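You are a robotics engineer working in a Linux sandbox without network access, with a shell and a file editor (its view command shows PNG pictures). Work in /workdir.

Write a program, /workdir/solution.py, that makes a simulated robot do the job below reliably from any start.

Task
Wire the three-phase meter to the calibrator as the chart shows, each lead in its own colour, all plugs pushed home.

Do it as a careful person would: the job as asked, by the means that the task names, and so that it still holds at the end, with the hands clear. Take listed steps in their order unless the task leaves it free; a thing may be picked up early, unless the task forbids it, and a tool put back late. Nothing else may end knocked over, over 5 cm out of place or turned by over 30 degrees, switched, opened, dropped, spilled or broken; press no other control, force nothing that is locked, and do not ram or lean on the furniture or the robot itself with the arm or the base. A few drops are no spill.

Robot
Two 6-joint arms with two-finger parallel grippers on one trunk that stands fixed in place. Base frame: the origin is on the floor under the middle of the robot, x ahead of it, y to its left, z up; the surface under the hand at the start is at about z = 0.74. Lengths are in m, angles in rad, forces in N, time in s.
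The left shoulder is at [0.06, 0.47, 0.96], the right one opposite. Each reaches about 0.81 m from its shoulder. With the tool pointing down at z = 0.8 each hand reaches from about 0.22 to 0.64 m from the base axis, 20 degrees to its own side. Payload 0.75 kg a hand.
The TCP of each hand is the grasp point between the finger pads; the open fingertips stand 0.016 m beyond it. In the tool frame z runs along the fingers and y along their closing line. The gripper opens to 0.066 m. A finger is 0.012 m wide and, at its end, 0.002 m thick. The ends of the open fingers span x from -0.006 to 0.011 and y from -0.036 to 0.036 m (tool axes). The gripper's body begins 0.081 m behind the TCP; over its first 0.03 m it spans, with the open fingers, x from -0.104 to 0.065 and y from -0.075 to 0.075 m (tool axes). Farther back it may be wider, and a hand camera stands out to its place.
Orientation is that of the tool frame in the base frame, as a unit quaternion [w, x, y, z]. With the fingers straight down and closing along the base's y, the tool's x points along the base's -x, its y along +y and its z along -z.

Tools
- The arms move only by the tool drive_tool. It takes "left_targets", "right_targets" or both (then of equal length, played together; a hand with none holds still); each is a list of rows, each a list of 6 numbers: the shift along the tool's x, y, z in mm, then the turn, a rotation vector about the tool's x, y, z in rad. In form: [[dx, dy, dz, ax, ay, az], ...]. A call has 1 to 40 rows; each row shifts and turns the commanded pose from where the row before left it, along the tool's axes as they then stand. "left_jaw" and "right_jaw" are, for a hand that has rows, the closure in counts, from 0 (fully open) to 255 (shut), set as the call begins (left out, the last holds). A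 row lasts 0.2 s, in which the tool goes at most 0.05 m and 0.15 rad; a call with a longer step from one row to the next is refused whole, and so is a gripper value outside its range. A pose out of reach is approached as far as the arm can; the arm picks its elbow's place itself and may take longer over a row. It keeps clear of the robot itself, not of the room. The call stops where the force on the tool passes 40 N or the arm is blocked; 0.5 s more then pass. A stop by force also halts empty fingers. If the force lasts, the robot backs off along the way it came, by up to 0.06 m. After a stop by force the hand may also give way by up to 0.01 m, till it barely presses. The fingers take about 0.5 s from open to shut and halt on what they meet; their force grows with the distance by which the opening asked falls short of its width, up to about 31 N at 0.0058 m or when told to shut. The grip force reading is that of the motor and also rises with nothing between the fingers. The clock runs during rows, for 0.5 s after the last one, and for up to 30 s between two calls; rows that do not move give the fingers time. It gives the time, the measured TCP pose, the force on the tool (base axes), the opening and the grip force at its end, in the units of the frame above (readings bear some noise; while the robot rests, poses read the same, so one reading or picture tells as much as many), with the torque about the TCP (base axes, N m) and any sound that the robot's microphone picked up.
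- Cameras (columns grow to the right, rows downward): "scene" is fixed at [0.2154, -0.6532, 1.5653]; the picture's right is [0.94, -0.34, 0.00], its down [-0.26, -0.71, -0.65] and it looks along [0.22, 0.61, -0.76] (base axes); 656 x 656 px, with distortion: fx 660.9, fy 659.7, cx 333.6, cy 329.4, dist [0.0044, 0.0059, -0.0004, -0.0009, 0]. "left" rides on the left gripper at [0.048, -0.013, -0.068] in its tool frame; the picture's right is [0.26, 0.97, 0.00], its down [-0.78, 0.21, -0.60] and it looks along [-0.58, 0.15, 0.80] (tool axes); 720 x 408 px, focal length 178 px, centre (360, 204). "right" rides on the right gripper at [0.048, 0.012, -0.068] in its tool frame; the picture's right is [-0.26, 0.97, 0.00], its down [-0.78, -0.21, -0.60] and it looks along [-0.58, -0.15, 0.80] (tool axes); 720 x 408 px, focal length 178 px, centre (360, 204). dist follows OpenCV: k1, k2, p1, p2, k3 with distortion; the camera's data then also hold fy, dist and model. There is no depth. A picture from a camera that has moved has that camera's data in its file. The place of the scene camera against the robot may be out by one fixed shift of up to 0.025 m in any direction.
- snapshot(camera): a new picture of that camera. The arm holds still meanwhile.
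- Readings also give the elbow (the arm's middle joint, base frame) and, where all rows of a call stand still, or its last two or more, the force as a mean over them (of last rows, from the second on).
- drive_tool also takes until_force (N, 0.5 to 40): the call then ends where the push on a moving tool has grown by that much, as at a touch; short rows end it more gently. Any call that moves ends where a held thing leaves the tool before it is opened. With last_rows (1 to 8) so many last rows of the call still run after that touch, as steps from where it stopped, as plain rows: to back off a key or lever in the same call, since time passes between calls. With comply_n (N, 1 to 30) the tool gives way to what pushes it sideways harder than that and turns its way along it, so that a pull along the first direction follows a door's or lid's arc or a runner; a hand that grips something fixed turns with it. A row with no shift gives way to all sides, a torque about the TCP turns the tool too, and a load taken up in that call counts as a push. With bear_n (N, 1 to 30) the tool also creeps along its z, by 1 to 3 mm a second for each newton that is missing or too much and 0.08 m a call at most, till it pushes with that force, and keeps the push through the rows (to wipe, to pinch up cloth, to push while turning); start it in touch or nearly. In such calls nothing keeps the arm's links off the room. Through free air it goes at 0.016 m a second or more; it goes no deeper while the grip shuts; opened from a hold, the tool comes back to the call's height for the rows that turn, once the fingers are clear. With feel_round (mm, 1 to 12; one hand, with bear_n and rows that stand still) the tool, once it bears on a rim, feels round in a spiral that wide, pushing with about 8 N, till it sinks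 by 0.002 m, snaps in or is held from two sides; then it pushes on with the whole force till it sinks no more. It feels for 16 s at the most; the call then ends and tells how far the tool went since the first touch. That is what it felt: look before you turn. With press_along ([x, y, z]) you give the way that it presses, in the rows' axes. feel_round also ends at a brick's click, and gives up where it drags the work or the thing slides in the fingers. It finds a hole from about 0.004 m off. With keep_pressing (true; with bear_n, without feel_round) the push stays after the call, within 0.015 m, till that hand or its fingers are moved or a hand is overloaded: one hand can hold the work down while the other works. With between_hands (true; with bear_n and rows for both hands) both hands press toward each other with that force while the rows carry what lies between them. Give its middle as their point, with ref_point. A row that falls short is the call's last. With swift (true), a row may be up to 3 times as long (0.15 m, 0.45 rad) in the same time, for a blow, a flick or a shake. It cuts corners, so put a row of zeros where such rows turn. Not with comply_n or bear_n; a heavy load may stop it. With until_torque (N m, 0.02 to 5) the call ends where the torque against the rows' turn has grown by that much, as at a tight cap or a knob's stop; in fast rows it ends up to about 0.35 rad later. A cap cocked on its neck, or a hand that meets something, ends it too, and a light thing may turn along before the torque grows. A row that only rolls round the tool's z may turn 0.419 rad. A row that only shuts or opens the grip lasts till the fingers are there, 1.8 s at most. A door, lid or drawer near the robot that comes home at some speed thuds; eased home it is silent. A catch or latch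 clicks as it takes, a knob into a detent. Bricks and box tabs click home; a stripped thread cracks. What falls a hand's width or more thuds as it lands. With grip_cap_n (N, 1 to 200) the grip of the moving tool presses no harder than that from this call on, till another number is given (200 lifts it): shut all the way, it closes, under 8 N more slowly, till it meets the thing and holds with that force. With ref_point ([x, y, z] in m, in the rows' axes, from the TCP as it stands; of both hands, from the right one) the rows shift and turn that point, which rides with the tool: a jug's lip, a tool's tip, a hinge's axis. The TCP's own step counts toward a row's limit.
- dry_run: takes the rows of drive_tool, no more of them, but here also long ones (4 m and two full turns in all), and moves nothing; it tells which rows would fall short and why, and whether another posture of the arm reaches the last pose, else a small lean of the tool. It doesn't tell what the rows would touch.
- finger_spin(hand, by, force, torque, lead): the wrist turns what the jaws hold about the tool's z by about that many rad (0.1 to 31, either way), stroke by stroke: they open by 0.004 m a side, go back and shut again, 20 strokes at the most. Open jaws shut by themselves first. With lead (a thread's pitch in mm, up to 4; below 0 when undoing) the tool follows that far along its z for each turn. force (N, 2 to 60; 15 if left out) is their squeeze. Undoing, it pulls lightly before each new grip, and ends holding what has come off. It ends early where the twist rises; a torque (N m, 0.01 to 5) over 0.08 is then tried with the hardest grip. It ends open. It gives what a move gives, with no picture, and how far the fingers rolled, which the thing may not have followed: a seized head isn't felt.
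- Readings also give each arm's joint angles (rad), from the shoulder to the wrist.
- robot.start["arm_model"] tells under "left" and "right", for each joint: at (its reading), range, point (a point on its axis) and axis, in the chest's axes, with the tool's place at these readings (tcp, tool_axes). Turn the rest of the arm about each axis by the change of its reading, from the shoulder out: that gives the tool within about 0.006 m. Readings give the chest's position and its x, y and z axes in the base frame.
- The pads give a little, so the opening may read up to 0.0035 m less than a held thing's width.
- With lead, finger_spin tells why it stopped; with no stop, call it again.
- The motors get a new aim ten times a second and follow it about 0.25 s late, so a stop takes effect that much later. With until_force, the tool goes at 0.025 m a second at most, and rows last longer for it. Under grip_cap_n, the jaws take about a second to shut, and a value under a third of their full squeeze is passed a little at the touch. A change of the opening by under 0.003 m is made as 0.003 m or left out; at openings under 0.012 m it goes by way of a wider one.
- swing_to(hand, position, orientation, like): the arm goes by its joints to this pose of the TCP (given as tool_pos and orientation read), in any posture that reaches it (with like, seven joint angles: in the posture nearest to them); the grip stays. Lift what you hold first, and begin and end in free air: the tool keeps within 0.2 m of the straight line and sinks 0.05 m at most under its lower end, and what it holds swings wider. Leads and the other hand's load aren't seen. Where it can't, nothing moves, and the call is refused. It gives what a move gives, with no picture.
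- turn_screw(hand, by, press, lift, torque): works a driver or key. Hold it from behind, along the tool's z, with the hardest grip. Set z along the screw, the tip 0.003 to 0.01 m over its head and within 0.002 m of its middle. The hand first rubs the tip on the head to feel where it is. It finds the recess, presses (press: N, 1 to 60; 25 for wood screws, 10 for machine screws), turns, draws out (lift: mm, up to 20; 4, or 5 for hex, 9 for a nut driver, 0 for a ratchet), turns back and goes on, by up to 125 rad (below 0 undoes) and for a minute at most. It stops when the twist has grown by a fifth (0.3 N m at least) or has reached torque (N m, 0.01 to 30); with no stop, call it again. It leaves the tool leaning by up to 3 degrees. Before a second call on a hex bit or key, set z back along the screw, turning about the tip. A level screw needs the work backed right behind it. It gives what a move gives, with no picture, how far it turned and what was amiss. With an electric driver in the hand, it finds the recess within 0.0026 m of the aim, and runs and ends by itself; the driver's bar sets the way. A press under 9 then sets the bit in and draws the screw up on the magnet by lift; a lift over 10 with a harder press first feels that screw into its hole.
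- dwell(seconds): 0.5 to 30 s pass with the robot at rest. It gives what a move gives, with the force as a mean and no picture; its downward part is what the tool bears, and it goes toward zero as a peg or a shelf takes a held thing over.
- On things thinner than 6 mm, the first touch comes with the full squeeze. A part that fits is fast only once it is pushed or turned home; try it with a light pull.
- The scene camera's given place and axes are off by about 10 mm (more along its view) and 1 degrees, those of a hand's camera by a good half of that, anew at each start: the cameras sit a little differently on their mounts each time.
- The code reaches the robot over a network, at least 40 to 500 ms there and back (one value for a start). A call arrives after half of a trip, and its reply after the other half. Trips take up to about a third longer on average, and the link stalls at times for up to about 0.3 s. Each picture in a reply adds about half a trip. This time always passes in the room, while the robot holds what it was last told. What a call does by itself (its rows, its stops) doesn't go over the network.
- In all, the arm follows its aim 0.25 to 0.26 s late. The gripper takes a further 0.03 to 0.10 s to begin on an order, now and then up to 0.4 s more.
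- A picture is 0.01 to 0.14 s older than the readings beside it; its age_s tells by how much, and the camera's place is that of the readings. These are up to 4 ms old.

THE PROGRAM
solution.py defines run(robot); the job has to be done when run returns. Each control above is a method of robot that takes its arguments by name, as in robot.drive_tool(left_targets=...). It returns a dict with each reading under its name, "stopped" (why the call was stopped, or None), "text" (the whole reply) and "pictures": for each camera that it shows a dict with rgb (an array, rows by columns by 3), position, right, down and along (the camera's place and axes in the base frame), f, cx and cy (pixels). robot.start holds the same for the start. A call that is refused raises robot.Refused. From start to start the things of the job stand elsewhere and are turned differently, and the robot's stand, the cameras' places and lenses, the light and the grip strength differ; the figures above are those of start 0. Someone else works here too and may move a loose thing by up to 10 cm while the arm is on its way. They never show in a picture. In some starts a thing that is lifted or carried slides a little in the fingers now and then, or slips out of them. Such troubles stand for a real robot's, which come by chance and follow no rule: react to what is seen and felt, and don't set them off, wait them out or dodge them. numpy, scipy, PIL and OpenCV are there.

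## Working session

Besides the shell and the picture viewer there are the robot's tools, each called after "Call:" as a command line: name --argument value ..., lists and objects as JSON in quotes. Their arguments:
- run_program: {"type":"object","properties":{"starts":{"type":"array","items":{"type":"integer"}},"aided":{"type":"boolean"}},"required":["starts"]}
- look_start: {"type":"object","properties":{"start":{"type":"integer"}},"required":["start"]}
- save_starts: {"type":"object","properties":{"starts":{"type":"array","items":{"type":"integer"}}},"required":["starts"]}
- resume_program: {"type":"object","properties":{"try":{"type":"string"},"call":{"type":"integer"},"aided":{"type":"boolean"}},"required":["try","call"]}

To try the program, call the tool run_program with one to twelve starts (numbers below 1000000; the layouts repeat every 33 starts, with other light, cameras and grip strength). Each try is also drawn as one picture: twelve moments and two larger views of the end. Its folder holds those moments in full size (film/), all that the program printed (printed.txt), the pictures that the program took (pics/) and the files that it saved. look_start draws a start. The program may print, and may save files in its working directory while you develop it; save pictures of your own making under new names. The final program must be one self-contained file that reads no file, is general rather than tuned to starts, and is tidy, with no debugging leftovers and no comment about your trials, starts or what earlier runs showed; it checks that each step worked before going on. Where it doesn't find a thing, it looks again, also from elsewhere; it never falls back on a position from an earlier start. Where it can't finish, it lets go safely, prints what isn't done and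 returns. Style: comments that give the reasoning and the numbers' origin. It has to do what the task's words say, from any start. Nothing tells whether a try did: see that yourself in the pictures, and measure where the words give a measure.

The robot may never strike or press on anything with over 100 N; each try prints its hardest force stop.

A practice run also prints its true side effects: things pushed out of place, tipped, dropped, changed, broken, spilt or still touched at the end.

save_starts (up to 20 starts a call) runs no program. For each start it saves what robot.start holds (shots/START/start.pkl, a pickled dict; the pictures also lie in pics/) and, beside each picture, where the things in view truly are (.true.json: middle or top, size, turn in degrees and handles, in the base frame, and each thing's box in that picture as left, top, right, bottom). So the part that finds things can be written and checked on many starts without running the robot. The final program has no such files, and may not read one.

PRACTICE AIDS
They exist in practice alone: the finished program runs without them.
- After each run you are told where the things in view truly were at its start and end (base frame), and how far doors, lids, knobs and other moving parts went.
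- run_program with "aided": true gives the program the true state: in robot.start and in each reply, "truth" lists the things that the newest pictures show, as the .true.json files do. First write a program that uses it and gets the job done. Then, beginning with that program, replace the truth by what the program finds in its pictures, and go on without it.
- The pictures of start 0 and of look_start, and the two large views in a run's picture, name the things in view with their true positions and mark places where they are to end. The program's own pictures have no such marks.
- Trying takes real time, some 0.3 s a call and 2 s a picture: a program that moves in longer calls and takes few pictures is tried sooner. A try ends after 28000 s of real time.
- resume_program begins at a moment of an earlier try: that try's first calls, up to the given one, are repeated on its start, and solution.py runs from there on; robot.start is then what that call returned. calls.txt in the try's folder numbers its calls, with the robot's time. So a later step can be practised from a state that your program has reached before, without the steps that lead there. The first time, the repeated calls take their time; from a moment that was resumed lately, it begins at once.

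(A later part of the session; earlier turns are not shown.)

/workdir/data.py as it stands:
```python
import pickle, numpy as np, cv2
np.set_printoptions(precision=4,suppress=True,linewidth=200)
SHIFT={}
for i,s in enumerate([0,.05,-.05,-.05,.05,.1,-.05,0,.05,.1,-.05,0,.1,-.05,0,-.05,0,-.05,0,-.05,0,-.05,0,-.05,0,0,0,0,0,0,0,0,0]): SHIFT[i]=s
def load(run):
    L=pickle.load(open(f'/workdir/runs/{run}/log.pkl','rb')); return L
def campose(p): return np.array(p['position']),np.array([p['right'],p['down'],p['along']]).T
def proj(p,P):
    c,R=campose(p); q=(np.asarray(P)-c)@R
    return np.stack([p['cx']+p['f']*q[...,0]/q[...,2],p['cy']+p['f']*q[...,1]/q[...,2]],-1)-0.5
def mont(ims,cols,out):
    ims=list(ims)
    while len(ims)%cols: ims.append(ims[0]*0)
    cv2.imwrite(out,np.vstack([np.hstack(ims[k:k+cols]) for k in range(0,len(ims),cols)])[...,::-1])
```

```bash
cd /workdir; cat src/70_plan*; sed -n 1,300p src/80_job*
```

```text
# ------------------------------------------------------- choosing how to hold

GAP = 23 * MM       # leaves 4 to 5 mm both to the plug and to neighbours 28 mm away
# Above the fingers: their rail, its motor and the camera, within the bounds given for the gripper.
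HOUSING = [box((-35, 35), (-75, 75), (-81, -111)), box((-104, -35), (-35, 35), (-81, -140)),
           box((35, 65), (-30, 30), (-58, -90))]
SKIN = np.unique(np.vstack([np.linspace(a, b, 9) for solid in finger_solids(GAP) + HOUSING
                            for a, b in itertools.combinations(solid, 2)]).round(4), axis=0)
PLUG_BOX = box((TAIL / MM, FRONT / MM), (-6.5, 6.5), (-6.5, 6.5))
# What stands beyond the ends of the table isn't known, so the hands keep off a wall there.
WALLS = [box((-300, 300), (side * 422, side * 700), (0, 90)) for side in (1, -1)]
FLOOR = box((-400, 400), (-700, 700), (-50, 0))


def clearance(hand, T, corners):
    """The distance from a hand to a box whose corners are given in the frame T."""
    points = apply(inverse(T) @ hand, SKIN)
    out = np.maximum(corners.min(0) - points, points - corners.max(0))
    return (np.linalg.norm(out.clip(0), axis=1) + out.max(1).clip(None, 0)).min()


def awkwardness(arm, hand, obstacles):
    """What speaks against a pose, on a scale where 10 is fair; infinite if it is no good.
    An obstacle is a frame, a box in it, and the room that the hand had better and must leave it."""
    ease = arm.ease(hand)
    if ease < 0.04:
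        return np.inf
    cost = 0.3 * abs(np.degrees(np.arcsin(hand[2, 1]))) + 600 * max(0.065 - ease, 0)
    for T, corners, wanted, least in obstacles:
        if corners is not PLUG_BOX or apart(T, hand) < 0.13:
            room = clearance(hand, T, corners)
            cost += 2 * max(wanted - room, 0) / MM if room > least else np.inf
    return cost


def hand_on(plug, tilt, roll, mat):
    """The hand round a plug on the mat: the fingertips 1.2 mm over the mat at their lowest,
    and 2 mm behind the body's middle, which keeps them off the panel later."""
    axes = hand_at((0, 0, 0), tilt, np.degrees(heading(plug)), roll)[:3, :3]
    lowest = (np.vstack(finger_solids(GAP, [WEDGE])) @ axes[2]).min()
    floor = max(mat, plug[2, 3] - THICK / 2)
    pad = np.array([2.5 * MM, 0, 0])
    pad[2] = (lowest + THICK / 2 - 1.2 * MM - axes[2, 0] * pad[0]) / axes[2, 2]
    return frame(np.r_[apply(plug, [-2 * MM, 0, 0])[:2], floor + THICK / 2] - axes @ pad, axes)


def grip_of(hand, plug):
    """A plug's pose in the hand once the fingers have slid it to their middle and turned it flat
    between them. Rolled onto an edge by that, it stands higher."""
    sine = abs(hand[2, 1])
    local = inverse(hand) @ lifted(plug, THICK / 2 * (sine + np.sqrt(1 - sine ** 2) - 1))
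    level = hand[:3, :3].T @ (hand[:3, 1] * [1, 1, 0])
    along = local[:3, 0] * [1, 0, 1] / np.hypot(local[0, 0], local[2, 0])
    return frame(local[:3, 3] - level * local[1, 3] / level[1], np.c_[along, [0, 1, 0], np.cross(along, [0, 1, 0])])


def best_hold(arm, grip, target, obstacles):
    """(awkwardness, hand) that bring a held plug to target; it may roll about its own axis."""
    hands = [target @ frame(axes=turn([roll, 0, 0])) @ inverse(grip) for roll in np.radians(range(-24, 25, 6))]
    return min(((awkwardness(arm, hand, obstacles), hand) for hand in hands), key=first)


def best_grasp(arm, plug, target, obstacles, mat):
    """(awkwardness, hand) to take a plug up in such a way that it can be brought to target."""
    best = (np.inf, None)
    # In a narrow place one finger comes down nearer to the plug.
    asides = (0, -2.5, 2.5) if any(apart(T, plug) < 26 * MM for T, *_ in obstacles) else (0,)
    for tilt in (22, 30, 14, 4):    # at about 20 degrees the fingers' front is parallel to a panel
        hands = [(abs(aside), hand_on(plug @ frame((0, aside * MM, 0)), tilt, roll, mat))
                 for roll in range(-18, 19, 6) for aside in asides]
        cost, hand = min(((awkwardness(arm, hand, obstacles) + 2 * aside, hand) for aside, hand in hands),
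                         key=first)
        cost += 0.4 * abs(tilt - 22)
        if cost < best[0] and target is not None:
            cost += best_hold(arm, grip_of(hand, plug), target, obstacles)[0]
        if cost < best[0]:
            best = (cost, hand)
    return best


def backed(hand, distance):
    """The hand drawn back along its fingers."""
    return hand @ frame((0, 0, -distance))


def lifted(hand, height):
    return frame(height * UP) @ hand


# -------------------------------------------------------------------- the job

SLACK = 0.31        # how far apart the plugs of a 0.4 m lead can be before one drags the other
UNITS = {CALIBRATOR: "calibrator", METER: "meter"}


def drawn(hand, socket, distance, height=0.0):
    """The hand drawn straight out from a socket, and raised."""
    return frame(height * UP - distance * socket[:3, 0]) @ hand


class Job:
    def __init__(self, robot):
        self.arms = [Arm(robot, name) for name in HANDS]
        self.bench = Bench()
        self.wiring = {}        # colour: its socket on each unit
        self.fitted = {}        # (colour, unit) of each plug in its socket: whether it is home
        self.heard = set()      # those of them that were heard to snap
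        self.loose = {colour: [] for colour in COLOURS}     # plugs where they were last seen
        self.mistaken = []      # (colour, pose) of what looked like a plug, but not from near
        self.order = []         # of the colours, to work in
        self.working = self.arms[0]
        self.held = None        # the colour of the plug that it holds,
        self.grip = None        # the plug's pose in the hand,
        self.errand = None      # and where it is bound, for choose_spot

    # ------------------------------------------------------------ getting about

    def park(self, arm):
        """Up and out to its own side, clear of the table and of the other arm."""
        now = arm.pose()
        arm.move(lifted(now, max(TABLE + 0.19 - now[2, 3], 0)), hand_at((0.33, 0.33 * arm.side, 1.02), 10))

    def other(self, arm):
        return self.arms[1 - self.arms.index(arm)]

    def use(self, arm):
        """One arm works at a time."""
        if self.working is not arm:
            self.park(self.working)
        self.working = arm

    def travel(self, arm, hand, gap=None):
        """Takes an empty hand over everything on the table (0.09 m high at most) to a pose."""
        self.use(arm)
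        now, level = arm.pose(), self.bench.mat + 0.13
        arm.move(lifted(now, max(level - now[2, 3], 0)), lifted(hand, max(level - hand[2, 3], 0)), hand, gap=gap)

    def carry(self, arm, hand):
        """Takes a plug to a pose in front of the units, low, so that its lead stays on the mat,
        yet over the plugs in their sockets."""
        middle = self.bench.middle

        def in_front(pose):
            x, _, z = apply(inverse(middle), pose[:3, 3])
            return frame(middle[:3, :3] @ [min(-0.10 - x, 0), 0, max(0.08 - z, 0)]) @ pose

        now = arm.pose()
        arm.move(lifted(now, in_front(now)[2, 3] - now[2, 3]), in_front(now), in_front(hand), hand, stride=18 * MM)

    def obstacles(self, but=None):
        """What the hand has to mind. A loose plug gives way to the slope of a finger, which is
        4 mm into it when the fingertip just passes it."""
        plugs = ([(self.home(*end), PLUG_BOX, 3 * MM, 0.5 * MM) for end in self.fitted]
                 + [(plug, PLUG_BOX, 3 * MM, -4 * MM) for plugs in self.loose.values() for plug in plugs])
        return ([(self.bench.unit(unit), CASES[unit], 8 * MM, 2 * MM) for unit in self.bench.places]
                + [(self.bench.middle, wall, 6 * MM, 1.5 * MM) for wall in WALLS]
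                + [plug for plug in plugs if but is None or apart(plug[0], but) > 12 * MM])

    def home(self, colour, unit):
        """The pose of a plug that is pushed home."""
        return self.bench.socket(unit, self.wiring[colour][unit]) @ frame((-FRONT, 0, 0))

    def span(self, colour):
        return apart(self.home(colour, CALIBRATOR), self.home(colour, METER))

    # ------------------------------------------------------------------ looking

    def calibrate(self, arm):
        """Finds the camera's place on the hand, the units, and the errors of the arm's readings."""
        bench, side = self.bench, arm.side
        self.use(arm)
        for attempt, place in enumerate([(0.40, 0.12, 0.88), (0.38, 0.04, 0.88), (0.40, 0.2, 0.88)]):
            arm.move(hand_at(np.multiply(place, (1, side, 1))), gap=40 * MM)
            shots = [arm.look()]
            arm.set_fingers(27 * MM)
            try:
                bench.fingers[arm] = find_fingers(arm, shots + [arm.look()])
                break
            except Trouble:
                if attempt == 2:
                    raise
        seen = False
        for x, y, z, yaw in ((0.41, 0.02, 0.87, 0), (0.39, 0.04, 0.9, -25), (0.39, 0.1, 0.9, 25),
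                             (0.36, 0.0, 0.92, 0), (0.42, 0.2, 0.88, 0)):
            arm.move(hand_at((x, side * y, z), 50, side * yaw), gap=OPEN)
            if bench.discover(arm.look()):
                seen = True
                bench.adjust()
            if seen and len(bench.places) == 2:
                break
        else:
            raise Trouble(f"the {arm.name} camera doesn't find both rows of sockets")
        # Views that turn every joint a good deal: distance from the panels, y, height, tilt, yaw, roll.
        views = [(0.10, 0.10, 0.18, 45, -30, 0), (0.10, 0.0, 0.11, 30, 30, 0), (0.08, 0.05, 0.09, 25, 0, -25),
                 (0.08, 0.12, 0.09, 25, 0, 20), (0.055, 0.08, 0.09, 5, 0, 0), (0.065, 0.16, 0.08, 35, -40, 0),
                 (0.12, 0.03, 0.07, 30, -50, 0), (0.065, 0.04, 0.08, 25, 0, 0), (0.09, 0.22, 0.08, 25, -20, 0)]
        shots = []
        for back, y, z, tilt, yaw, roll in views:
            hand = hand_at((bench.middle[0, 3] - back, side * y, bench.mat + z), tilt, side * yaw, side * roll)
            if arm.ease(hand) > 0.02:
                arm.move(hand)
                shots.append(arm.look())
                bench.measure(shots[-1], 12 * MM if len(shots) < 5 else 6 * MM)
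                bench.adjust()
        for shot in shots:
            shot.locate()
            bench.measure(shot, 3 * MM)
        misfit = np.concatenate([r for shot, r in bench.adjust().items() if shot.arm is arm])
        note("calibrated", arm.name, len(misfit) // 2, np.percentile(np.abs(misfit), [50, 90]), arm.errors * 1000)
        if (np.abs(misfit) < 0.7).sum() < 40:
            raise Trouble(f"the {arm.name} camera's views of the sockets don't agree")

    def learn_wiring(self):
        """Reads the chart till two views agree."""
        bench, readings = self.bench, []
        for arm in self.arms[::-1] if self.working is self.arms[1] else self.arms:
            for back, y, z, tilt in ((0.025, 0.02, 0.25, 60), (0.05, 0.0, 0.28, 62), (0.04, 0.07, 0.26, 55)):
                self.travel(arm, hand_at((bench.middle[0, 3] - back, arm.side * y, bench.mat + z), tilt), OPEN)
                wiring = read_chart(arm.look(), bench)
                note("chart", wiring)
                if wiring and wiring in readings:
                    self.wiring = wiring
                    return
                readings.append(wiring)
        raise Trouble("the chart can't be read")

    def overlook(self, point, arm=None):
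        """A picture of the mat round a point, from as near as a hand gets to being over it."""
        if arm is None:
            arm = self.working if abs(point[1]) < 0.06 else self.arms[int(point[1] < 0)]
        for short in np.arange(0, 0.3, 0.02):
            hand = hand_at((point[0] - 0.02 - short / 2, point[1] + np.sign(arm.side * 0.3 - point[1]) * short / 2,
                            self.bench.mat + 0.135), 0)
            if arm.ease(hand) > 0.04:
                break
        self.travel(arm, hand, OPEN)
        return arm.look()

    def screened(self, shot, but=None):
        """A picture, with what the held plug and those in their sockets hide left out."""
        plugs = [self.home(*end) for end in self.fitted if end != but]
        if self.held:
            plugs.append(shot.hand @ self.grip)
        return shot.behind([apply(plug, np.vstack(PLUG[:4])) for plug in plugs])

    def sight(self, shot, colour, but=None):
        return Sight(self.screened(shot, but), self.bench, colour)

    def find(self, colour, count):
        """So many loose plugs of a colour, left to right, each with two pictures that show it.
        They are sought where they were last seen, then all over."""
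        middle = self.bench.middle
        points = [plug[:3, 3] for plug in self.loose[colour]]
        sweep = [apply(middle, (x, y, 0)) for x in (-0.13, 0.03) for y in np.arange(-0.33, 0.34, 0.11)
                 if x < 0 or abs(y) > 0.25]
        sweep.sort(key=lambda point: min((np.linalg.norm(point - last) for last in points), default=point[1]))
        found, known = [], [self.home(*end) for end in self.fitted if end[0] == colour]
        for point in points + sweep:
            if any(np.linalg.norm((plug[:3, 3] - point)[:2]) < 15 * MM for plug, _ in found):
                continue
            sights = [self.sight(self.overlook(point), colour)]
            for clear, guess in sights[0].lying()[:4]:
                note("see", colour, clear, guess)
                if any(apart(guess, other) < 15 * MM for other in known):
                    continue
                if len(sights) == 1 or np.linalg.norm((sights[1].shot.camera - guess)[:2, 3]) > 0.13:
                    sights = [sights[0], self.sight(self.second_look(sights[0].shot, guess), colour)]
                agree, plug = locate(sights, guess)
                doubtful = agree < 0.9 and any(c == colour and apart(plug, T) < 8 * MM for c, T in self.mistaken)
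                if agree > 0.68 and not doubtful and all(apart(plug, other) > 11 * MM for other in known):
                    found.append((plug, sights))
                    known.append(plug)
                if len(found) == count:
                    found.sort(key=lambda entry: -entry[0][1, 3])
                    self.loose[colour] = [plug for plug, _ in found]
                    note("found", colour, *self.loose[colour])
                    return found
        raise Trouble(f"a {colour} plug isn't to be found")

    def second_look(self, shot, plug):
        """A picture of a plug from 5 cm or more beside the first, for its height."""
        arm = shot.arm if plug[1, 3] * shot.arm.side > -0.06 else self.other(shot.arm)
        # Toward the middle of the room beside the units, where neither they nor the table's end interfere.
        way = np.sign(self.bench.middle[1, 3] + 0.31 * arm.side - plug[1, 3])
        point = plug[:3, 3] + [0, 0.06 * way, 0]
        if abs(point[1] - shot.hand[1, 3]) < 0.05:
            point[1] = shot.hand[1, 3] + 0.06 * way * (1 if abs(plug[1, 3]) < 0.1 else -1)
        return self.overlook(point, arm)

    def list_leads(self):
        """The colours in the order to work in. On each side the lead nearest the units goes
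        first, so that none is drawn across another that still waits; of the two sides, the one
        whose lead has farther to span, while the mat is still clear."""
        middle = self.bench.middle
        shots = [self.overlook(apply(middle, (0.02, y, 0))) for y in (0.29, 0.35, -0.29, -0.35)]
        sides, order = ([], []), []
        for colour in COLOURS:
            plugs = self.loose[colour]
            for clear, plug in sorted((seen for shot in shots for seen in self.sight(shot, colour).lying()),
                                      key=first, reverse=True):
                if clear > 0.7 and len(plugs) < 2 and all(apart(plug, other) > 12 * MM for other in plugs):
                    plugs.append(plug)
            y = np.mean([apply(inverse(middle), plug[:3, 3])[1] for plug in plugs] or [-1])
            sides[int(y < 0)].append((abs(y), colour))
        for side in sides:
            side.sort()
        while any(sides):
            order.append(max(filter(None, sides), key=lambda side: self.span(side[0][1])).pop(0)[1])
        return order

    def check_held(self, arm):
        if arm.gap < 3 * MM:
            colour, self.held = self.held, None
            self.loose[colour].append(arm.pose())
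            raise Trouble(f"the {colour} plug has slipped out of the fingers")

    def check_grip(self, shot):
        """Updates the held plug's pose in the hand from a picture: it may have slid or fallen."""
        self.check_held(shot.arm)
        colour = self.held
        sights, expected = [Sight(shot, self.bench, colour)], shot.hand @ self.grip
        # One picture tells little along its line of sight, so the height stays as it was taken,
        # unless the plug is clearly somewhere else.
        agree, plug = fit(sights, expected, [1.5 * MM, 0.2 * MM, 0.05 * MM, 0.01, 0.002, 0.005])
        note("in hand", colour, inverse(expected) @ plug, agree, shot.gap)
        if agree < 0.55:
            poses = [nudge(expected, [0, 0, 0, 0, pitch, 0]) for pitch in np.radians(range(-40, 41, 4))]
            slid = fit(sights, search(sights, poses, box(range(-16, 17), [0], range(-8, 9))),
                       [2 * MM, 0.3 * MM, 2 * MM, 0.02, 0.08, 0.01])
            note("in hand 2", colour, inverse(expected) @ slid[1], slid[0])
            plug = slid[1] if slid[0] > agree + 0.35 else plug if agree > 0.35 else expected
        self.grip = inverse(shot.hand) @ plug

    def views(self, colour, unit):
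        """Up to three pictures of a socket from over it, each with whether it shows its ring free.
        They keep the unit's place up to date, as it slides a little under the pushes."""
        home = self.home(colour, unit)
        for arm in self.working, self.other(self.working):
            hand = best_grasp(arm, home, None, [], self.bench.mat)[1]
            if hand is not None:
                break
        else:
            raise Trouble(f"no hand gets at the {colour} socket of the {UNITS[unit]}")
        for back, height in ((20 * MM, 35 * MM), (35 * MM, 28 * MM), (5 * MM, 50 * MM)):
            view = drawn(backed(hand, height), home, back)
            if arm is self.working and apart(arm.pose(), view) < 0.08:
                arm.move(view, gap=OPEN, stride=15 * MM)
            else:
                self.travel(arm, view, OPEN)
            shot = arm.look()
            self.bench.track(self.screened(shot), unit)
            socket = self.bench.socket(unit, self.wiring[colour][unit])
            free = measure_ring(self.screened(shot, but=(colour, unit)), socket, 2 * MM)[1]
            note("ring", colour, unit, free)
            yield shot, free > 0.74     # a free ring scores 0.8 to 0.9, one round a plug up to 0.7

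    def examine(self, colour, unit):
        """Looks at a plug in its socket; returns how far it stands out, None if that is unclear."""
        end, readings, empty = (colour, unit), [], 0
        for shot, free in self.views(*end):
            home, sights = self.home(*end), [self.sight(shot, colour, but=end)]
            start = search(sights, [nudge(home, [0, 0, 0, roll, 0, 0]) for roll in (0, 0.4, -0.4)],
                           box(np.arange(-14, 3, 0.5), [0], [0]))
            agree, plug = fit(sights, start, [2 * MM, 0.3 * MM, 0.3 * MM, 0.2, 0.03, 0.03])
            note("examine", colour, unit, inverse(home) @ plug, agree, "empty", free)
            empty += free
            if agree > 0.55:
                readings.append(-(inverse(home) @ plug)[0, 3])
                if readings[0] < 2 * MM and not empty:
                    break
        if empty > max(len(readings), 1):
            del self.fitted[end]
            self.heard.discard(end)
            self.loose[colour].append(drawn(home, home, 70 * MM))
            raise Trouble(f"the {colour} plug isn't in its socket of the {UNITS[unit]}")
        return np.median(readings) if readings else None

    def judge(self, colour, unit):
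        """Takes note of whether a plug is home. Short of its snap it stands out by 4 mm or more,
        which pictures tell to about 2 mm: so its having been heard settles the doubtful cases."""
        out, heard = self.examine(colour, unit), (colour, unit) in self.heard
        self.fitted[colour, unit] = heard if out is None else bool(out < (3.5 * MM if heard else 1.5 * MM))
        note("judged", colour, unit, self.fitted[colour, unit], out)

    # ------------------------------------------------------------------ handling

    def close_on(self, arm, colour, plug, hand):
```

```bash
cd /workdir; sed -n 301,700p src/80_job*; cat src/90_run*; cat tmp/devhook.py tmp/run1.py
```

```text
        """Lowers the hand the last 3 cm round a plug and shuts it."""
        # Short steps in one direction, since each tells where the joints come to rest.
        for height in (22, 14, 7):
            arm.move(backed(hand, height * MM), gap=GAP, stride=5 * MM)
        arm.move(hand, stride=4 * MM, learn=False)
        miss = apply(inverse(hand), arm.pose()[:3, 3])
        note("down", miss * 1000, arm.force, "tilt/roll", np.degrees(np.arcsin(hand[2, :2])))
        if miss[2] < -4 * MM:
            raise Trouble(f"the fingers met something beside the {colour} plug")
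        arm.set_fingers(0)
        note("shut", arm.gap, grip_of(arm.pose(), plug))
        if not THICK - 3.5 * MM < arm.gap < THICK + 1 * MM:
            raise Trouble(f"the fingers shut to {arm.gap / MM:.1f} mm on the {colour} plug")
        self.held, self.grip = colour, grip_of(arm.pose(), plug)

    def let_go(self, arm, gap=None):
        """Opens the fingers no wider than there is room for, and draws them up, opening on to gap."""
        arm.relax()
        arm.set_fingers(max(GAP - 2 * MM, arm.gap))
        self.held = None
        arm.move(backed(arm.pose(), 35 * MM), gap=gap, stride=6 * MM, learn=False)

    def pick(self, arm, colour, plug, sights, hand, target):
        """Takes a plug up from the mat, after a last look from close by."""
        self.travel(arm, backed(hand, 45 * MM), 30 * MM)
        arm.move(backed(hand, 30 * MM), stride=5 * MM)
        shot = arm.look()
        for other, plugs in self.loose.items():     # its neighbours may have been dragged about
            for k, last in enumerate(plugs):
                if 12 * MM < apart(last, plug) < 70 * MM:
                    seen = [T for clear, T in self.sight(shot, other).lying() if clear > 0.7 and apart(T, plug) > 10 * MM]
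                    plugs[k] = min(seen, key=lambda T: apart(T, last), default=last)
        close = self.sight(shot, colour)
        last, plug = plug, locate([close, *sights], search([close], [plug], box(range(-6, 7), range(-4, 5), [0])))[1]
        agree = fit([close], plug, np.multiply(FLAT, 0.2))[0]
        note("close", colour, plug, inverse(last) @ plug, agree)
        if agree < 0.55:
            self.mistaken.append((colour, last))
            raise Trouble(f"the {colour} plug isn't where it was seen")
        self.loose[colour] = [T for T in self.loose[colour] if T is not last] + [plug]
        cost, closer = best_grasp(arm, plug, target, self.obstacles(but=plug), self.bench.mat)
        if cost == np.inf:
            raise Trouble(f"there is no room to take the {colour} plug")
        if np.linalg.norm(turn_of(closer[:3, :3].T @ hand[:3, :3])) > 0.08 or apart(closer, hand) > 5 * MM:
            arm.move(backed(closer, 30 * MM), stride=8 * MM)
        note("cost", cost)
        self.close_on(arm, colour, plug, closer)
        self.loose[colour].pop()
        arm.move(backed(closer, 35 * MM), stride=8 * MM, learn=False)

    def hold_for(self, arm, target):
        cost, hand = best_hold(arm, self.grip, target, self.obstacles(but=target))
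        if cost == np.inf:
            raise Trouble(f"the {self.held} plug sits too badly in the fingers")
        return hand

    def insert(self, arm, colour, unit):
        """Puts the held plug into its socket."""
        home = self.home(colour, unit)
        self.carry(arm, drawn(self.hold_for(arm, home), home, 75 * MM, 25 * MM))
        # The socket takes a pin that is 2 mm off. Its height is what a picture tells least well.
        for height in (0, 0, 3 * MM, -3 * MM):
            shot = arm.look()
            self.check_grip(shot)
            self.bench.track(self.screened(shot), unit)
            home = self.home(colour, unit)
            hand = lifted(self.hold_for(arm, home), height)
            # The pin is 15 mm long: glide up to 5 mm from the panel, then some of it in, gently.
            arm.move(drawn(hand, home, 45 * MM, 5 * MM), stride=8 * MM)
            for distance in (36, 30, 25, 20):
                arm.move(drawn(hand, home, distance * MM), stride=5 * MM)
            note("glide", inverse(home) @ arm.pose() @ self.grip, arm.force, "tilt/roll", np.degrees(np.arcsin(hand[2, :2])))
            self.check_held(arm)
            friction = arm.force
            arm.press(drawn(hand, home, 9 * MM), 4 * home[:3, 0], 5)
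            note("enter", inverse(home) @ arm.pose() @ self.grip, arm.force)
            if self.push(arm, colour, unit, hand, friction):
                return
            arm.relax()
            arm.move(drawn(hand, home, 30 * MM), drawn(hand, home, 55 * MM, 12 * MM), stride=8 * MM, learn=False)
        raise Trouble(f"the {colour} plug's pin doesn't find its socket")

    def push(self, arm, colour, unit, hand, friction):
        """Pushes a plug harder and harder till it snaps home, then lets go of it and looks.
        False, with the plug still held, if its pin stands on the panel instead.

        Rocking it about its pin lets it in with a few newtons less; from 17 N on it is also
        swayed by 1 degree, in case it is cocked. More than that would walk the unit about."""
        home = self.home(colour, unit)
        hand = drawn(hand, home, 3 * MM)
        mouth = home @ frame((FRONT, 0, 0))
        extra, arm.snapped = np.zeros(3), False
        for level in range(8, 30, 3):       # push fits take up to 24 N; the fingers hold about 30
            if arm.gap < 3 * MM:
                break
            if (hand - arm.pose())[:3, 3] @ home[:3, 0] > (10.5 * MM if level == 8 else 9 * MM):
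                return False
            turns = [np.multiply([0.08, *[0.02 * (level > 16)] * 2], [np.sin(a), np.sin(a), np.cos(a)])
                     for a in np.arange(8) * np.pi / 2]
            force = arm.sparing(level * home[:3, 0])
            try:
                arm.press(hand, force + extra, 2, [mouth @ frame(axes=turn(t)) @ inverse(mouth) @ hand for t in turns])
            except Trouble as trouble:
                print(trouble)
                break
            note("push", level, inverse(home) @ arm.pose() @ self.grip, arm.force - friction, arm.snapped)
            if arm.snapped:
                break
            extra += 0.3 * (force + arm.force - friction)
        self.fitted[colour, unit] = arm.snapped
        if arm.snapped:
            self.heard.add((colour, unit))
        self.let_go(arm)
        self.judge(colour, unit)
        return True

    def reseat(self, colour, unit):
        """Takes a new grip on a plug that isn't home, as its socket holds it, and pushes again."""
        out = self.examine(colour, unit)
        home = self.home(colour, unit)
        plug = drawn(home, home, 5 * MM if out is None else out)
        cost, hand, arm = self.who_takes(plug, home)
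        if cost == np.inf:
            raise Trouble(f"no hand can push the {colour} plug home")
        self.travel(arm, backed(hand, 30 * MM), 30 * MM)
        self.close_on(arm, colour, plug, hand)
        if not self.push(arm, colour, unit, frame((home - plug)[:3, 3]) @ arm.pose(), np.zeros(3)):
            self.let_go(arm)

    def lay(self, arm, spot):
        """Lays the held plug on the mat."""
        self.carry(arm, lifted(self.hold_for(arm, spot), 40 * MM))
        self.check_grip(arm.look())
        hand = self.hold_for(arm, spot)
        hand = lifted(hand, max(MM - clearance(hand, self.bench.middle, FLOOR), 0))
        arm.move(lifted(hand, 12 * MM), stride=8 * MM)
        arm.move(hand, stride=4 * MM, learn=False)
        note("laid", self.held, arm.pose() @ self.grip, arm.force)
        self.loose[self.held].append(spot)
        self.let_go(arm, OPEN)      # its lead may twist it so that it would jam between the fingers

    # ------------------------------------------------------------------ deciding

    def who_takes(self, plug, target):
        """(awkwardness, hand, arm) of the best way to take a plug to target in one go."""
        obstacles = self.obstacles(but=plug)
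        return min((best_grasp(arm, plug, target, obstacles, self.bench.mat) + (arm,) for arm in self.arms),
                   key=lambda way: way[0] + 5 * (way[2] is not self.working))

    def choose_spot(self, shots, grip, colour, unit, plug, other):
        """Where the arm that took these pictures had best lay a plug for the arm that reaches
        its socket: on bare mat, near enough to the other end of its lead, and not in its way."""
        arm, middle = shots[0].arm, self.bench.middle
        home, other_home = self.home(colour, unit), self.home(colour, 1 - unit)
        onward = np.sign(home[1, 3] - other_home[1, 3])
        # The way that its lead would have it point; taken past its other end, it comes out of a loop.
        natural = onward * (90 if onward * (plug[1, 3] - other[1, 3]) < 0 else 40)
        taker = arm if arm.ease(hand_at(home[:3, 3], 25, 0, 10 * -arm.side)) > 0.04 else self.other(arm)
        clutter = np.nan_to_num(np.fmax.reduce([self.sight(shot, "black").clutter() for shot in shots]), nan=0.3)
        # The plug, the fingers, and 15 mm more ahead: let go, it is pushed on by its lead.
        footprint = box(range(-26, 46, 2), range(-22, 23, 2), [0])
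        weight = np.exp(-0.5 * (((footprint - [6 * MM, 0, 0])[:, :2] / [24 * MM, 15 * MM]) ** 2).sum(1))
        spots = []
        for x, y, yaw in itertools.product(np.arange(-0.18, -0.085, 0.01), np.arange(-0.14, 0.141, 0.01),
                                           natural + np.arange(-60, 31, 15) * onward):
            spot = frame((middle[0, 3] + x, y, self.bench.mat + THICK / 2), turn(np.radians(yaw) * UP))
            cells = (apply(inverse(middle) @ spot, footprint)[:, 1::-1] - [MAT[1][0], MAT[0][0]]) / MM
            covered = sample(clutter, cells) @ weight / weight.sum()
            drag, short = max(apart(spot, other) - SLACK, 0), max(onward * (other_home[1, 3] - y) - 0.02, 0)
            spots.append((250 * covered + 150 * drag + 300 * short + 0.2 * abs(yaw - natural), covered, spot))
        best = (np.inf, None)
        obstacles = self.obstacles()
        for cost, covered, spot in sorted(spots, key=first):
            if cost > best[0] - 8:
                break
            # It also turns by up to 25 degrees: the other hand must still get at it.
            turned = [hand_on(nudge(spot, [0.01, 0, 0, 0, 0, a]), 22, -6 * taker.side, self.bench.mat) for a in (-0.45, 0.45)]
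            ease = min(taker.ease(hand) for hand in turned)
            if ease > 0.04:
                cost += 600 * max(0.065 - ease, 0) + best_hold(arm, grip, spot, obstacles)[0]
                if cost < best[0]:
                    best = (cost, spot, covered)
        if best[1] is None:
            raise Trouble("there is no place to lay the plug")
        note("spot", best[1], best[0], best[2], clutter=clutter)
        return best[1]

    def drawback(self, colour, plug, unit, other, direct):
        """What speaks against moving this plug toward that unit before the lead's other plug."""
        home = self.home(colour, unit)
        leftward = np.sign(home[1, 3] - self.home(colour, 1 - unit)[1, 3])
        # Taken past the other plug, it would bury that one under its lead.
        passes = (plug[1, 3] - other[1, 3]) * np.sign(other[1, 3] - home[1, 3]) > 0 and abs(home[1, 3] - other[1, 3]) > 0.06
        # The left plug in the right unit makes a loop, which takes about 0.2 m of spare lead.
        looped = (plug[1, 3] - other[1, 3]) * leftward < 0
        # The other plug, dragged along, mustn't get under those that are already in their sockets.
        dragged = home + (other - home) * SLACK / apart(home, other)
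        snagged = apart(home, other) > SLACK and any(apart(dragged, self.home(*end)) < 0.075 for end in self.fitted)
        return (6 * passes + looped * (1 if self.span(colour) < 0.16 else 8) + (4 * snagged if direct else 2)
                + apart(home, other))

    def step(self, colour):
        """Moves one plug of a lead: into its socket if it can, else within reach of the other arm."""
        units = [unit for unit in UNITS if (colour, unit) not in self.fitted]
        found = self.find(colour, len(units))
        options = []
        for (k, (plug, sights)), unit in itertools.product(enumerate(found), units):
            home = self.home(colour, unit)
            cost, hand, arm = self.who_takes(plug, home)
            other = found[1 - k][0] if len(found) == 2 else self.home(colour, 1 - unit)
            drawback = self.drawback(colour, plug, unit, other, cost < np.inf)
            options.append((drawback, plug, sights, unit, other, hand, arm))
        _, plug, sights, unit, other, hand, arm = min(options, key=first)
        home = self.home(colour, unit)
        note("step", colour, unit, plug, [round(float(o[0]), 2) for o in options], arm.name, hand is not None)
        self.errand = colour, unit, plug, other
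        if hand is not None:
            self.use(arm)
            if not any(free for _, free in self.views(colour, unit)):
                print(f"the {colour} socket of the {UNITS[unit]} isn't clearly seen; feeling for it")
            self.pick(arm, colour, plug, sights, hand, self.home(colour, unit))
            self.insert(arm, colour, unit)
            return
        _, hand, arm = self.who_takes(plug, None)
        if hand is None:
            raise Trouble(f"no hand can take the {colour} plug where it lies")
        shots = [self.overlook((self.bench.middle[0, 3] - back, arm.side * y, 0), arm) for back, y in ((0.15, 0), (0.07, 0.02))]
        spot = self.choose_spot(shots, grip_of(hand, plug), *self.errand)
        hand = best_grasp(arm, plug, spot, self.obstacles(but=plug), self.bench.mat)[1]
        self.pick(arm, colour, plug, sights, hand, spot)
        self.lay(arm, spot)

    # ---------------------------------------------------------- seeing it through

    def free_hand(self):
        """After a trouble: a plug that is still held is laid down, and the fingers are drawn up."""
        arm = self.working
        if self.held and arm.gap > 3 * MM:
            try:
                arm.relax()
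                self.carry(arm, hand_at((self.bench.middle[0, 3] - 0.12, 0.04 * arm.side, self.bench.mat + 0.11), 10))
                return self.lay(arm, self.choose_spot([arm.look()], self.grip, *self.errand))
            except Trouble as trouble:
                print(trouble)
                note("TROUBLE 2", trouble)
        if self.held:       # as low as the fingers go, so that it doesn't fall
            self.loose[self.held].append(arm.pose())
            drop = clearance(arm.pose(), self.bench.middle, FLOOR) - 4 * MM
            self.attempt(arm.move, lifted(arm.pose(), -drop), stride=8 * MM, learn=False)
        if arm.gap < 45 * MM:
            self.attempt(self.let_go, arm)

    @staticmethod
    def attempt(action, *args, **named):
        """Tells whether an action went through; if not, says why."""
        try:
            action(*args, **named)
            return True
        except Trouble as trouble:
            print(trouble)
            note("TROUBLE", trouble)
            return False

    def wire(self, colour):
        """Works on a lead till both its plugs are home: three steps, if nothing goes wrong."""
        ends, pushed, troubles = [(colour, unit) for unit in UNITS], [], 0
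        for _ in range(12):
            checkpoint(self)
            proud = [end for end in ends if self.fitted.get(end) is False and pushed.count(end) < 2]
            if troubles == 4 or not proud and all(end in self.fitted for end in ends):
                return
            pushed += proud[:1]
            if not (self.attempt(self.reseat, *proud[0]) if proud else self.attempt(self.step, colour)):
                troubles += 1
                self.free_hand()

    def prepare(self):
        self.bench = Bench()
        for arm in self.arms[::-1]:
            self.calibrate(arm)
        self.learn_wiring()
        self.order = self.list_leads()
        note("order", self.order, [len(v) for v in self.loose.values()])

    def undone(self):
        return [end for end in itertools.product(COLOURS, UNITS) if not self.fitted.get(end)]

    def work(self):
        if not any(self.attempt(self.prepare) for _ in range(3)):
            return
        for _ in range(3):
            for colour in self.order:
                self.wire(colour)
            # Later leads may have tugged at earlier ones: every plug is looked at once more.
            for end in sorted(self.fitted, key=lambda end: -self.working.side * self.home(*end)[1, 3]):
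                self.attempt(self.judge, *end)
            if not self.undone():
                return

    def finish(self):
        if self.held:
            self.free_hand()
        for _ in range(2):
            if self.attempt(self.park, self.working):
                break
        for colour, unit in self.undone():
            print(f"not done: the {colour} lead's plug isn't home in the {UNITS[unit]}")
        if not self.undone():
            print("all twelve plugs are home")


def run(robot):
    job = Job(robot)
    try:
        job.work()
    except robot.Refused as refusal:
        print(refusal)
    finally:
        job.finish()


# ---- development only
import pickle, time, traceback, os
np.set_printoptions(precision=2, suppress=True, linewidth=250)
DEV = {"calls": 0, "t": 0.0, "shots": [], "log": None, "robot": None, "start": None, "troubles": 0, "most": 6}


class Enough(Exception):
    pass


def fmt(v):
    if isinstance(v, np.ndarray) and v.shape == (4, 4):
        r = np.degrees(turn_of(v[:3, :3]))
        return "<%.1f %.1f %.1f | %.1f %.1f %.1f>" % (*(v[:3, 3] * 1000), *r)
    if isinstance(v, float):
        return "%.4g" % v
    return str(v)


def note(*a, **k):
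    if DEV["log"] is None:
        DEV["log"] = open("note.txt", "w")
    DEV["log"].write("%d %.0fs " % (DEV["calls"], DEV["t"]) + " ".join(fmt(v) for v in a) + "\n")
    DEV["log"].flush()
    for n, v in k.items():
        np.save("%s_%d.npy" % (n, DEV["calls"]), v.astype(np.float16))
    if a[0] == "TROUBLE":
        DEV["troubles"] += 1
        if DEV["troubles"] > DEV["most"]:
            raise Enough


class Spy:
    def __init__(self, robot):
        self.robot, self.start, self.Refused = robot, robot.start, robot.Refused

    def __getattr__(self, name):
        def call(**k):
            DEV["calls"] += 1
            r = getattr(self.robot, name)(**k)
            DEV["t"] = r.get("time_s", DEV["t"])
            extra = [l for l in r["text"].split("\n") if l and not l.startswith(("left", "right", "chest", "time", "stops so", "head pan"))]
            if extra and (name != "snapshot" or "heard" in r["text"]):
                note("TEXT", extra)
            if r.get("truth") and name == "snapshot":
                DEV["truth"] = r["truth"]
            return r
        return call


def look(self):
    picture = self.robot.snapshot(camera=self.name)["pictures"][self.name]
    shot = self.shot(picture)
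    job = DEV.get("job")
    truth = DEV.pop("truth", None)
    pickle.dump(dict(hand=self.name, picture=dict(picture), q=self.q, gap=self.gap, errors=self.errors.copy(),
                     places=dict(job.bench.places), fitted=dict(job.fitted), held=job.held, grip=job.grip, wiring=job.wiring, truth=truth),
                open("shot_%04d.pkl" % DEV["calls"], "wb"))
    if truth and job.held:
        P = shot.hand @ job.grip
        near = [t for t in truth if t["name"] == job.held + " plug"]
        if near:
            t = min(near, key=lambda t: np.linalg.norm(np.array(t["centre"]) - P[:3, 3]))
            note("  truth held", (np.array(t["centre"]) - apply(P, [1.5 * MM, 0, 0])) * 1000, t.get("yaw"), t.get("tilt"),
                 "believed", np.degrees([heading(P) - np.pi / 2, np.arcsin(P[2, 0])]))
    return shot


Arm.look = look
KEEP = ("errors", "sag", "lead", "aim", "q_aim", "q", "read", "gap", "force")


def checkpoint(job):
    state = dict(arms=[{k: getattr(a, k) for k in KEEP} for a in job.arms], places=job.bench.places,
                 job={k: v for k, v in job.__dict__.items() if k not in ("arms", "bench", "working")},
                 working=job.working and job.working.name, calls=DEV["calls"])
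    pickle.dump(state, open("state_%04d.pkl" % DEV["calls"], "wb"))
    note("checkpoint")


def dev_job(robot, state=None):
    spy = Spy(robot)
    if state:
        spy.start = pickle.load(open(os.path.dirname(state) + "/start.pkl", "rb"))
        state = pickle.load(open(state, "rb"))
    DEV["start"] = {k: ({c: dict(p) for c, p in v.items()} if k == "pictures" else v) for k, v in spy.start.items()}
    pickle.dump(DEV["start"], open("start.pkl", "wb"))
    job = DEV["job"] = Job(spy)
    if state:
        for a, s in zip(job.arms, state["arms"]):
            a.__dict__.update(s)
        job.bench.places = state["places"]
        job.__dict__.update(state["job"])
        job.working = {a.name: a for a in job.arms}.get(state["working"])
        DEV["calls"] = state["calls"]
    return job


def run(robot):
    job = dev_job(robot)
    try:
        job.work()
        job.overlook((0.42, 0.0, 0))
        job.finish()
    except Exception:
        note(traceback.format_exc())
        print(traceback.format_exc()[-200:])
```

```bash
cd /workdir; cat tmp/ringdata.py tmp/ext.py tmp/ext2.py dev.py; ls tmp/*.pkl; ls runs | tail -30
```

```text
import sys,os
sys.path.insert(0,'/workdir')
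from dev import *
for run in sys.argv[1:]:
    L=open(f'/workdir/runs/{run}/note.txt').read().split('\n')
    ncal=[int(l.split()[0]) for l in L if ' calibrated ' in l][-1]
    pushes=[int(l.split()[0]) for l in L if "heard: snap" in l]
    ns=shots_of(run); d0=pickle.load(open(f'/workdir/runs/{run}/shot_{[n for n in ns if n>ncal][0]:04d}.pkl','rb'))
    errs={}
    for n in ns:
        if n>ncal:
            d=pickle.load(open(f'/workdir/runs/{run}/shot_{n:04d}.pkl','rb')); errs.setdefault(d['hand'],d['errors'])
            if len(errs)==2: break
    out=[]
    for n in ns:
        if n>pushes[5]: break
        s,J,d=job_of(run,n)
        if n<=ncal: J.bench.places=d0['places']; s.arm.errors=errs[d['hand']]; s.locate()
        r=J.bench.rings_in(J.screened(s),4*MM)
        if r: out.append(dict(n=n,hand=d['hand'],q=s.joints,rings=r,phase=sum(p<n for p in pushes),cal=n<=ncal,f=s.f,middle=s.middle,places=J.bench.places))
    pickle.dump((out,errs,d0['places']),open(f'/workdir/tmp/rings_{run}.pkl','wb'))
    print(run,len(out),sum(len(o['rings'][0]) for o in out),s.f,s.middle,[k for k in d['picture'] if k!='rgb'])
import sys,os
sys.path.insert(0,'/workdir')
from dev import *
np.set_printoptions(precision=1,suppress=True,linewidth=200)
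def load_run(run):
    out,errs,places=pickle.load(open(f'/workdir/tmp/rings_{run}.pkl','rb'))
    st=pickle.load(open(f'/workdir/runs/{run}/start.pkl','rb'))
    arms={h:Arm(Fake(st),h) for h in HANDS}
    for o in out:
        a=arms[o['hand']]; T,J=a.chain.forward(o['q'],True)
        c=-0.10*T[:3,2]; Jc=J[:3]+np.cross(J[3:].T,c).T
        o['tau']=-9.81*Jc[2]
    return out,errs,places,arms
TERMS={'lens':[0.01,2,2,0.01],'sag':[0.003]*2+[0.02]*4,'sign':[0.005]*6,'scale':[0.01]*6,'links':[0.002]*6}
def fitm(run,terms,only_cal=False):
    out,errs,places,arms=load_run(run)
    sp=np.concatenate([Arm.SPREAD*np.r_[[1]*9,[3]*3,[.15]*3,[1]*3]]+[TERMS[t] for t in terms]); n=len(sp)
    nph=max(o['phase'] for o in out)+1
    def res(x,per=False):
        R=[]
        P=x[2*n:2*n+8].reshape(2,4); W=np.cumsum(np.r_[np.zeros(6),x[2*n+8:]].reshape(nph,2,3),0)
        pts=np.array([[apply(Bench.unit(None,u,places[u]+P[u]+np.r_[W[p,u,:2],0,W[p,u,2]]),SOCKETS) for u in (0,1)] for p in range(nph)])
        for o in out:
            k=HANDS.index(o['hand']); a=arms[o['hand']]; v=x[k*n:(k+1)*n]; e=errs[o['hand']]+v[:18]; i=18; q=o['q'].copy(); f=o['f']; m=o['middle']; k1=0
            for t in terms:
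                w=v[i:i+len(TERMS[t])]; i+=len(w)
                if t=='lens': f=f*(1+w[0]); m=m+w[1:3]; k1=w[3]
                if t=='sag': q=q+w*o['tau']
                if t=='sign': q=q+w*np.tanh(o['tau']/0.05)
                if t=='scale': q=q+w*(o['q']-a.q_rest)
            C=a.pose(q,e)@a.mount(e); u,num,uv=o['rings']; p=apply(inverse(C),pts[o['phase'],u,num]); xy=p[:,:2]/p[:,2:]
            R.append((m+f*xy*(1+k1*(xy**2).sum(1,keepdims=True))-uv).ravel())
        return R if per else np.concatenate([r for r,o in zip(R,out) if o['cal'] or not only_cal])/0.2
    spread=np.r_[sp,sp,[.01,.01,.01,.03]*2,[.5*MM,.3*MM,.004]*2*(nph-1)]
    x=solve(res,spread,rounds=5); R=res(x,True); R0=res(0*x,True)
    s=f'{run} {"+".join(terms) or "base":14s}'
    for k,h in enumerate(HANDS):
        for cal in (True,False):
            r=np.abs(np.concatenate([r for r,o in zip(R,out) if o['hand']==h and o['cal']==cal])); s+=' %s%s %.2f/%.2f'%(h[0],'c' if cal else 'w',np.median(r),np.percentile(r,90))
    for k in (0,1):
        if terms: s+=' '+str(x[k*n+18:(k+1)*n]*1000)
    print(s,flush=True)
    return x,R,out
if __name__=='__main__':
    for run in sys.argv[1:]:
        for t in ([],['lens'],['sag'],['sign'],['scale']): fitm(run,t)
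from ext import *
np.set_printoptions(precision=2,suppress=True,linewidth=200)
run,h=sys.argv[1:3]
x,R,out=fitm(run,[])
for r,o in zip(R,out):
    if o['hand']!=h: continue
    d=pickle.load(open(f'/workdir/runs/{run}/shot_{o["n"]:04d}.pkl','rb'))
    r=r.reshape(-1,2)
    if len(r)>2: print(o['n'],o['phase'],len(r),'mean',r.mean(0),'sd',r.std(0),'age %.2f'%d['picture']['age_s'],'dq',((d['q']-o['q'])*1000).round(1),'tau',o['tau'][3:])
import sys, glob, types, time
from data import *
S=types.ModuleType('S'); exec(compile(''.join(open(f).read() for f in sorted(glob.glob('/workdir/src/*.py'))),'/workdir/solution.py','exec'),S.__dict__)
S.note=lambda *a,**k: NOTES.append(a)
NOTES=[]
globals().update({k:v for k,v in S.__dict__.items() if not k.startswith('__')})
GAP={'f100':.0401,'f255':0.,'xfer':.0269,'far':.013,'near':.013,'pre':.0269,'pre2':.0269,'f150':.0269}
class Fake:
    def __init__(s,start): s.start=start
def survey(run):
    L=load(run); arms={h:Arm(Fake(L[0][2]),h) for h in HANDS}; shots={h:[] for h in HANDS}
    for n,c,r in L[1:]:
        a=arms[c]; a.gap=GAP.get(n,.066); s=a.shot(r['pictures'][c]); s.name=n; s.truth=r.get('truth'); shots[c].append(s)
    return arms,shots
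def calibrated(run,names=('look2','look0','look1','cal','far','near','xfer'),verbose=False):
    arms,shots=survey(run); B=Bench()
    for h in ('right','left'):
        a=arms[h]; B.fingers[a]=find_fingers(a,[s for s in shots[h] if s.name in('f100','look3','f150')])
        use=[s for n in names for s in shots[h] if s.name==n]
        for k,s in enumerate(use):
            s.locate()
            if k==0: assert B.discover(s)
            else: B.measure(s,12*MM if k<5 else 6*MM)
            if k<5 or k==len(use)-1: B.adjust()
        for s in use: s.locate(); B.measure(s,3*MM)
        R=B.adjust(); r=np.abs(np.concatenate([v for s,v in R.items() if s.arm is a])); f=B.fingers[a](a.mount())
        if verbose: print(run,h[0],len(r)//2,'med %.2f p90 %.2f'%(np.median(r),np.percentile(r,90)),'fing %.2f'%np.median(np.abs(f)),(a.errors*1000).round(1))
    for h in HANDS:
        for s in shots[h]: s.locate()
    return arms,shots,B
def cached(run):
    try: e,pl=pickle.load(open(f'/workdir/tmp/cal_{run}.pkl','rb'))
    except FileNotFoundError:
        arms,shots,B=calibrated(run); e,pl={h:arms[h].errors for h in HANDS},B.places; pickle.dump((e,pl),open(f'/workdir/tmp/cal_{run}.pkl','wb'))
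    arms,shots=survey(run); B=Bench(); B.places=pl
    for h in HANDS:
        arms[h].errors=e[h]
        for s in shots[h]: s.locate()
    return arms,shots,B
RUNS=[f'010_start{s}' for s in(1,3,5,13)]+[f'009_start{s}' for s in (1,3,5,7,13,20)]
PLUG_Y={'blue':(.311,.283),'red':(.255,.227),'green':(.199,.171),'yellow':(-.311,-.339),'white':(-.367,-.395),'black':(-.423,-.451)}
def true_plugs(B,col):
    """initial plugs in the calibrated frame (relative to the units)"""
    if col in('blue','red','green'): T,y0=B.unit(0),.0345
    else: T,y0=B.unit(1),-.1755
    return [T@frame([.0321,y-y0-.0006,-.0295]) for y in PLUG_Y[col]]
def crop_overlay(s,poses,centre=None,half=70,sc=4,gamma=1.0,img=None,cols=[(255,0,255),(0,255,255),(255,255,0)]):
    c=s.pixels((poses[0] if centre is None else centre)[:3,3]).round().astype(int)
    im=s.rgb if img is None else np.repeat(img[...,None],3,2)
    M=np.array([[sc,0,-(c[0]-half)*sc+(sc-1)/2],[0,sc,-(c[1]-half)*sc+(sc-1)/2]],float)
    im=cv2.warpAffine(im,M,(2*half*sc,2*half*sc),flags=cv2.INTER_CUBIC)
    im=(255*(im.clip(0,255)/255)**gamma).astype(np.uint8)
    for k,P in enumerate(poses):
        pts,n,_=s.outline([apply(P,q) for q in PLUG]+[apply(P,prism(15,30,2,2))],2.5)
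        for uv,v in zip(s.pixels(pts)@M[:,:2].T+M[:,2],s.visible(pts)):
            if v: cv2.circle(im,(int(round(uv[0])),int(round(uv[1]))),1,cols[k%len(cols)],-1)
    return im[::-1,::-1].copy()

def reload_shot(run, n):
    """shot n of a dev run -> (shot, bench, record)"""
    d=pickle.load(open(f'/workdir/runs/{run}/shot_{n:04d}.pkl','rb'))
    st=pickle.load(open(f'/workdir/runs/{run}/start.pkl','rb'))
    a=Arm(Fake(st),d['hand']); a.errors=d['errors']; a.q=d['q']; a.gap=d['gap']
    B=Bench(); B.places=d['places']
    return a.shot(d['picture']),B,d
def shots_of(run):
    return [int(f[-8:-4]) for f in sorted(glob.glob(f'/workdir/runs/{run}/shot_*.pkl'))]
def save(ims,cols=None,path='/workdir/tmp/a.png'):
    import os
    if os.path.exists(path): os.remove(path)
    cols=cols or len(ims); h=max(i.shape[0] for i in ims); w=max(i.shape[1] for i in ims)
    out=np.zeros((h*-(-len(ims)//cols),w*cols,3),np.uint8)
    for k,i in enumerate(ims): out[k//cols*h:k//cols*h+i.shape[0],k%cols*w:k%cols*w+i.shape[1]]=i
    cv2.imwrite(path,out[...,::-1])

def fmt(v):
    if isinstance(v,np.ndarray) and v.shape==(4,4):
        return "<%.1f %.1f %.1f yaw %.0f up %.0f>"%(*(v[:3,3]*1000),np.degrees(heading(v)),np.degrees(np.arcsin(v[2,0])))
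    return "%.2f"%v if isinstance(v,float) else str(v)
def job_of(run,n):
    s,B,d=reload_shot(run,n); J=Job.__new__(Job); J.bench=B; J.fitted=d['fitted']; J.held=d['held']; J.grip=d['grip']; J.wiring=d['wiring']; J.mistaken=[]
    return s,J,d
tmp/cal_009_start1.pkl
tmp/cal_009_start13.pkl
tmp/cal_009_start20.pkl
tmp/cal_009_start3.pkl
tmp/cal_009_start5.pkl
tmp/cal_009_start7.pkl
tmp/cal_010_start1.pkl
tmp/cal_010_start13.pkl
tmp/cal_010_start3.pkl
tmp/cal_010_start5.pkl
tmp/finger.pkl
tmp/finger2.pkl
tmp/mount.pkl
tmp/obs1.pkl
tmp/obs13.pkl
tmp/obs20.pkl
tmp/obs3.pkl
tmp/obs5.pkl
tmp/obs7.pkl
tmp/refit0.pkl
tmp/refit1.pkl
tmp/rings_029_start108.pkl
tmp/rings_029_start15.pkl
tmp/rings_029_start34.pkl
tmp/rings_029_start73.pkl
tmp/rings_030_start10.pkl
tmp/rings_030_start15.pkl
tmp/rings_030_start331.pkl
tmp/rings_030_start467.pkl
026_start1
026_start3
026_start5
027_start2
027_start4
027_start7
027_start9
028_start11
028_start12
028_start6
028_start8
029_start10
029_start1005
029_start108
029_start14
029_start15
029_start2022
029_start215
029_start331
029_start34
029_start38
029_start467
029_start73
030_start10
030_start15
030_start331
030_start467
031_start10
031_start15
031_start331
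```

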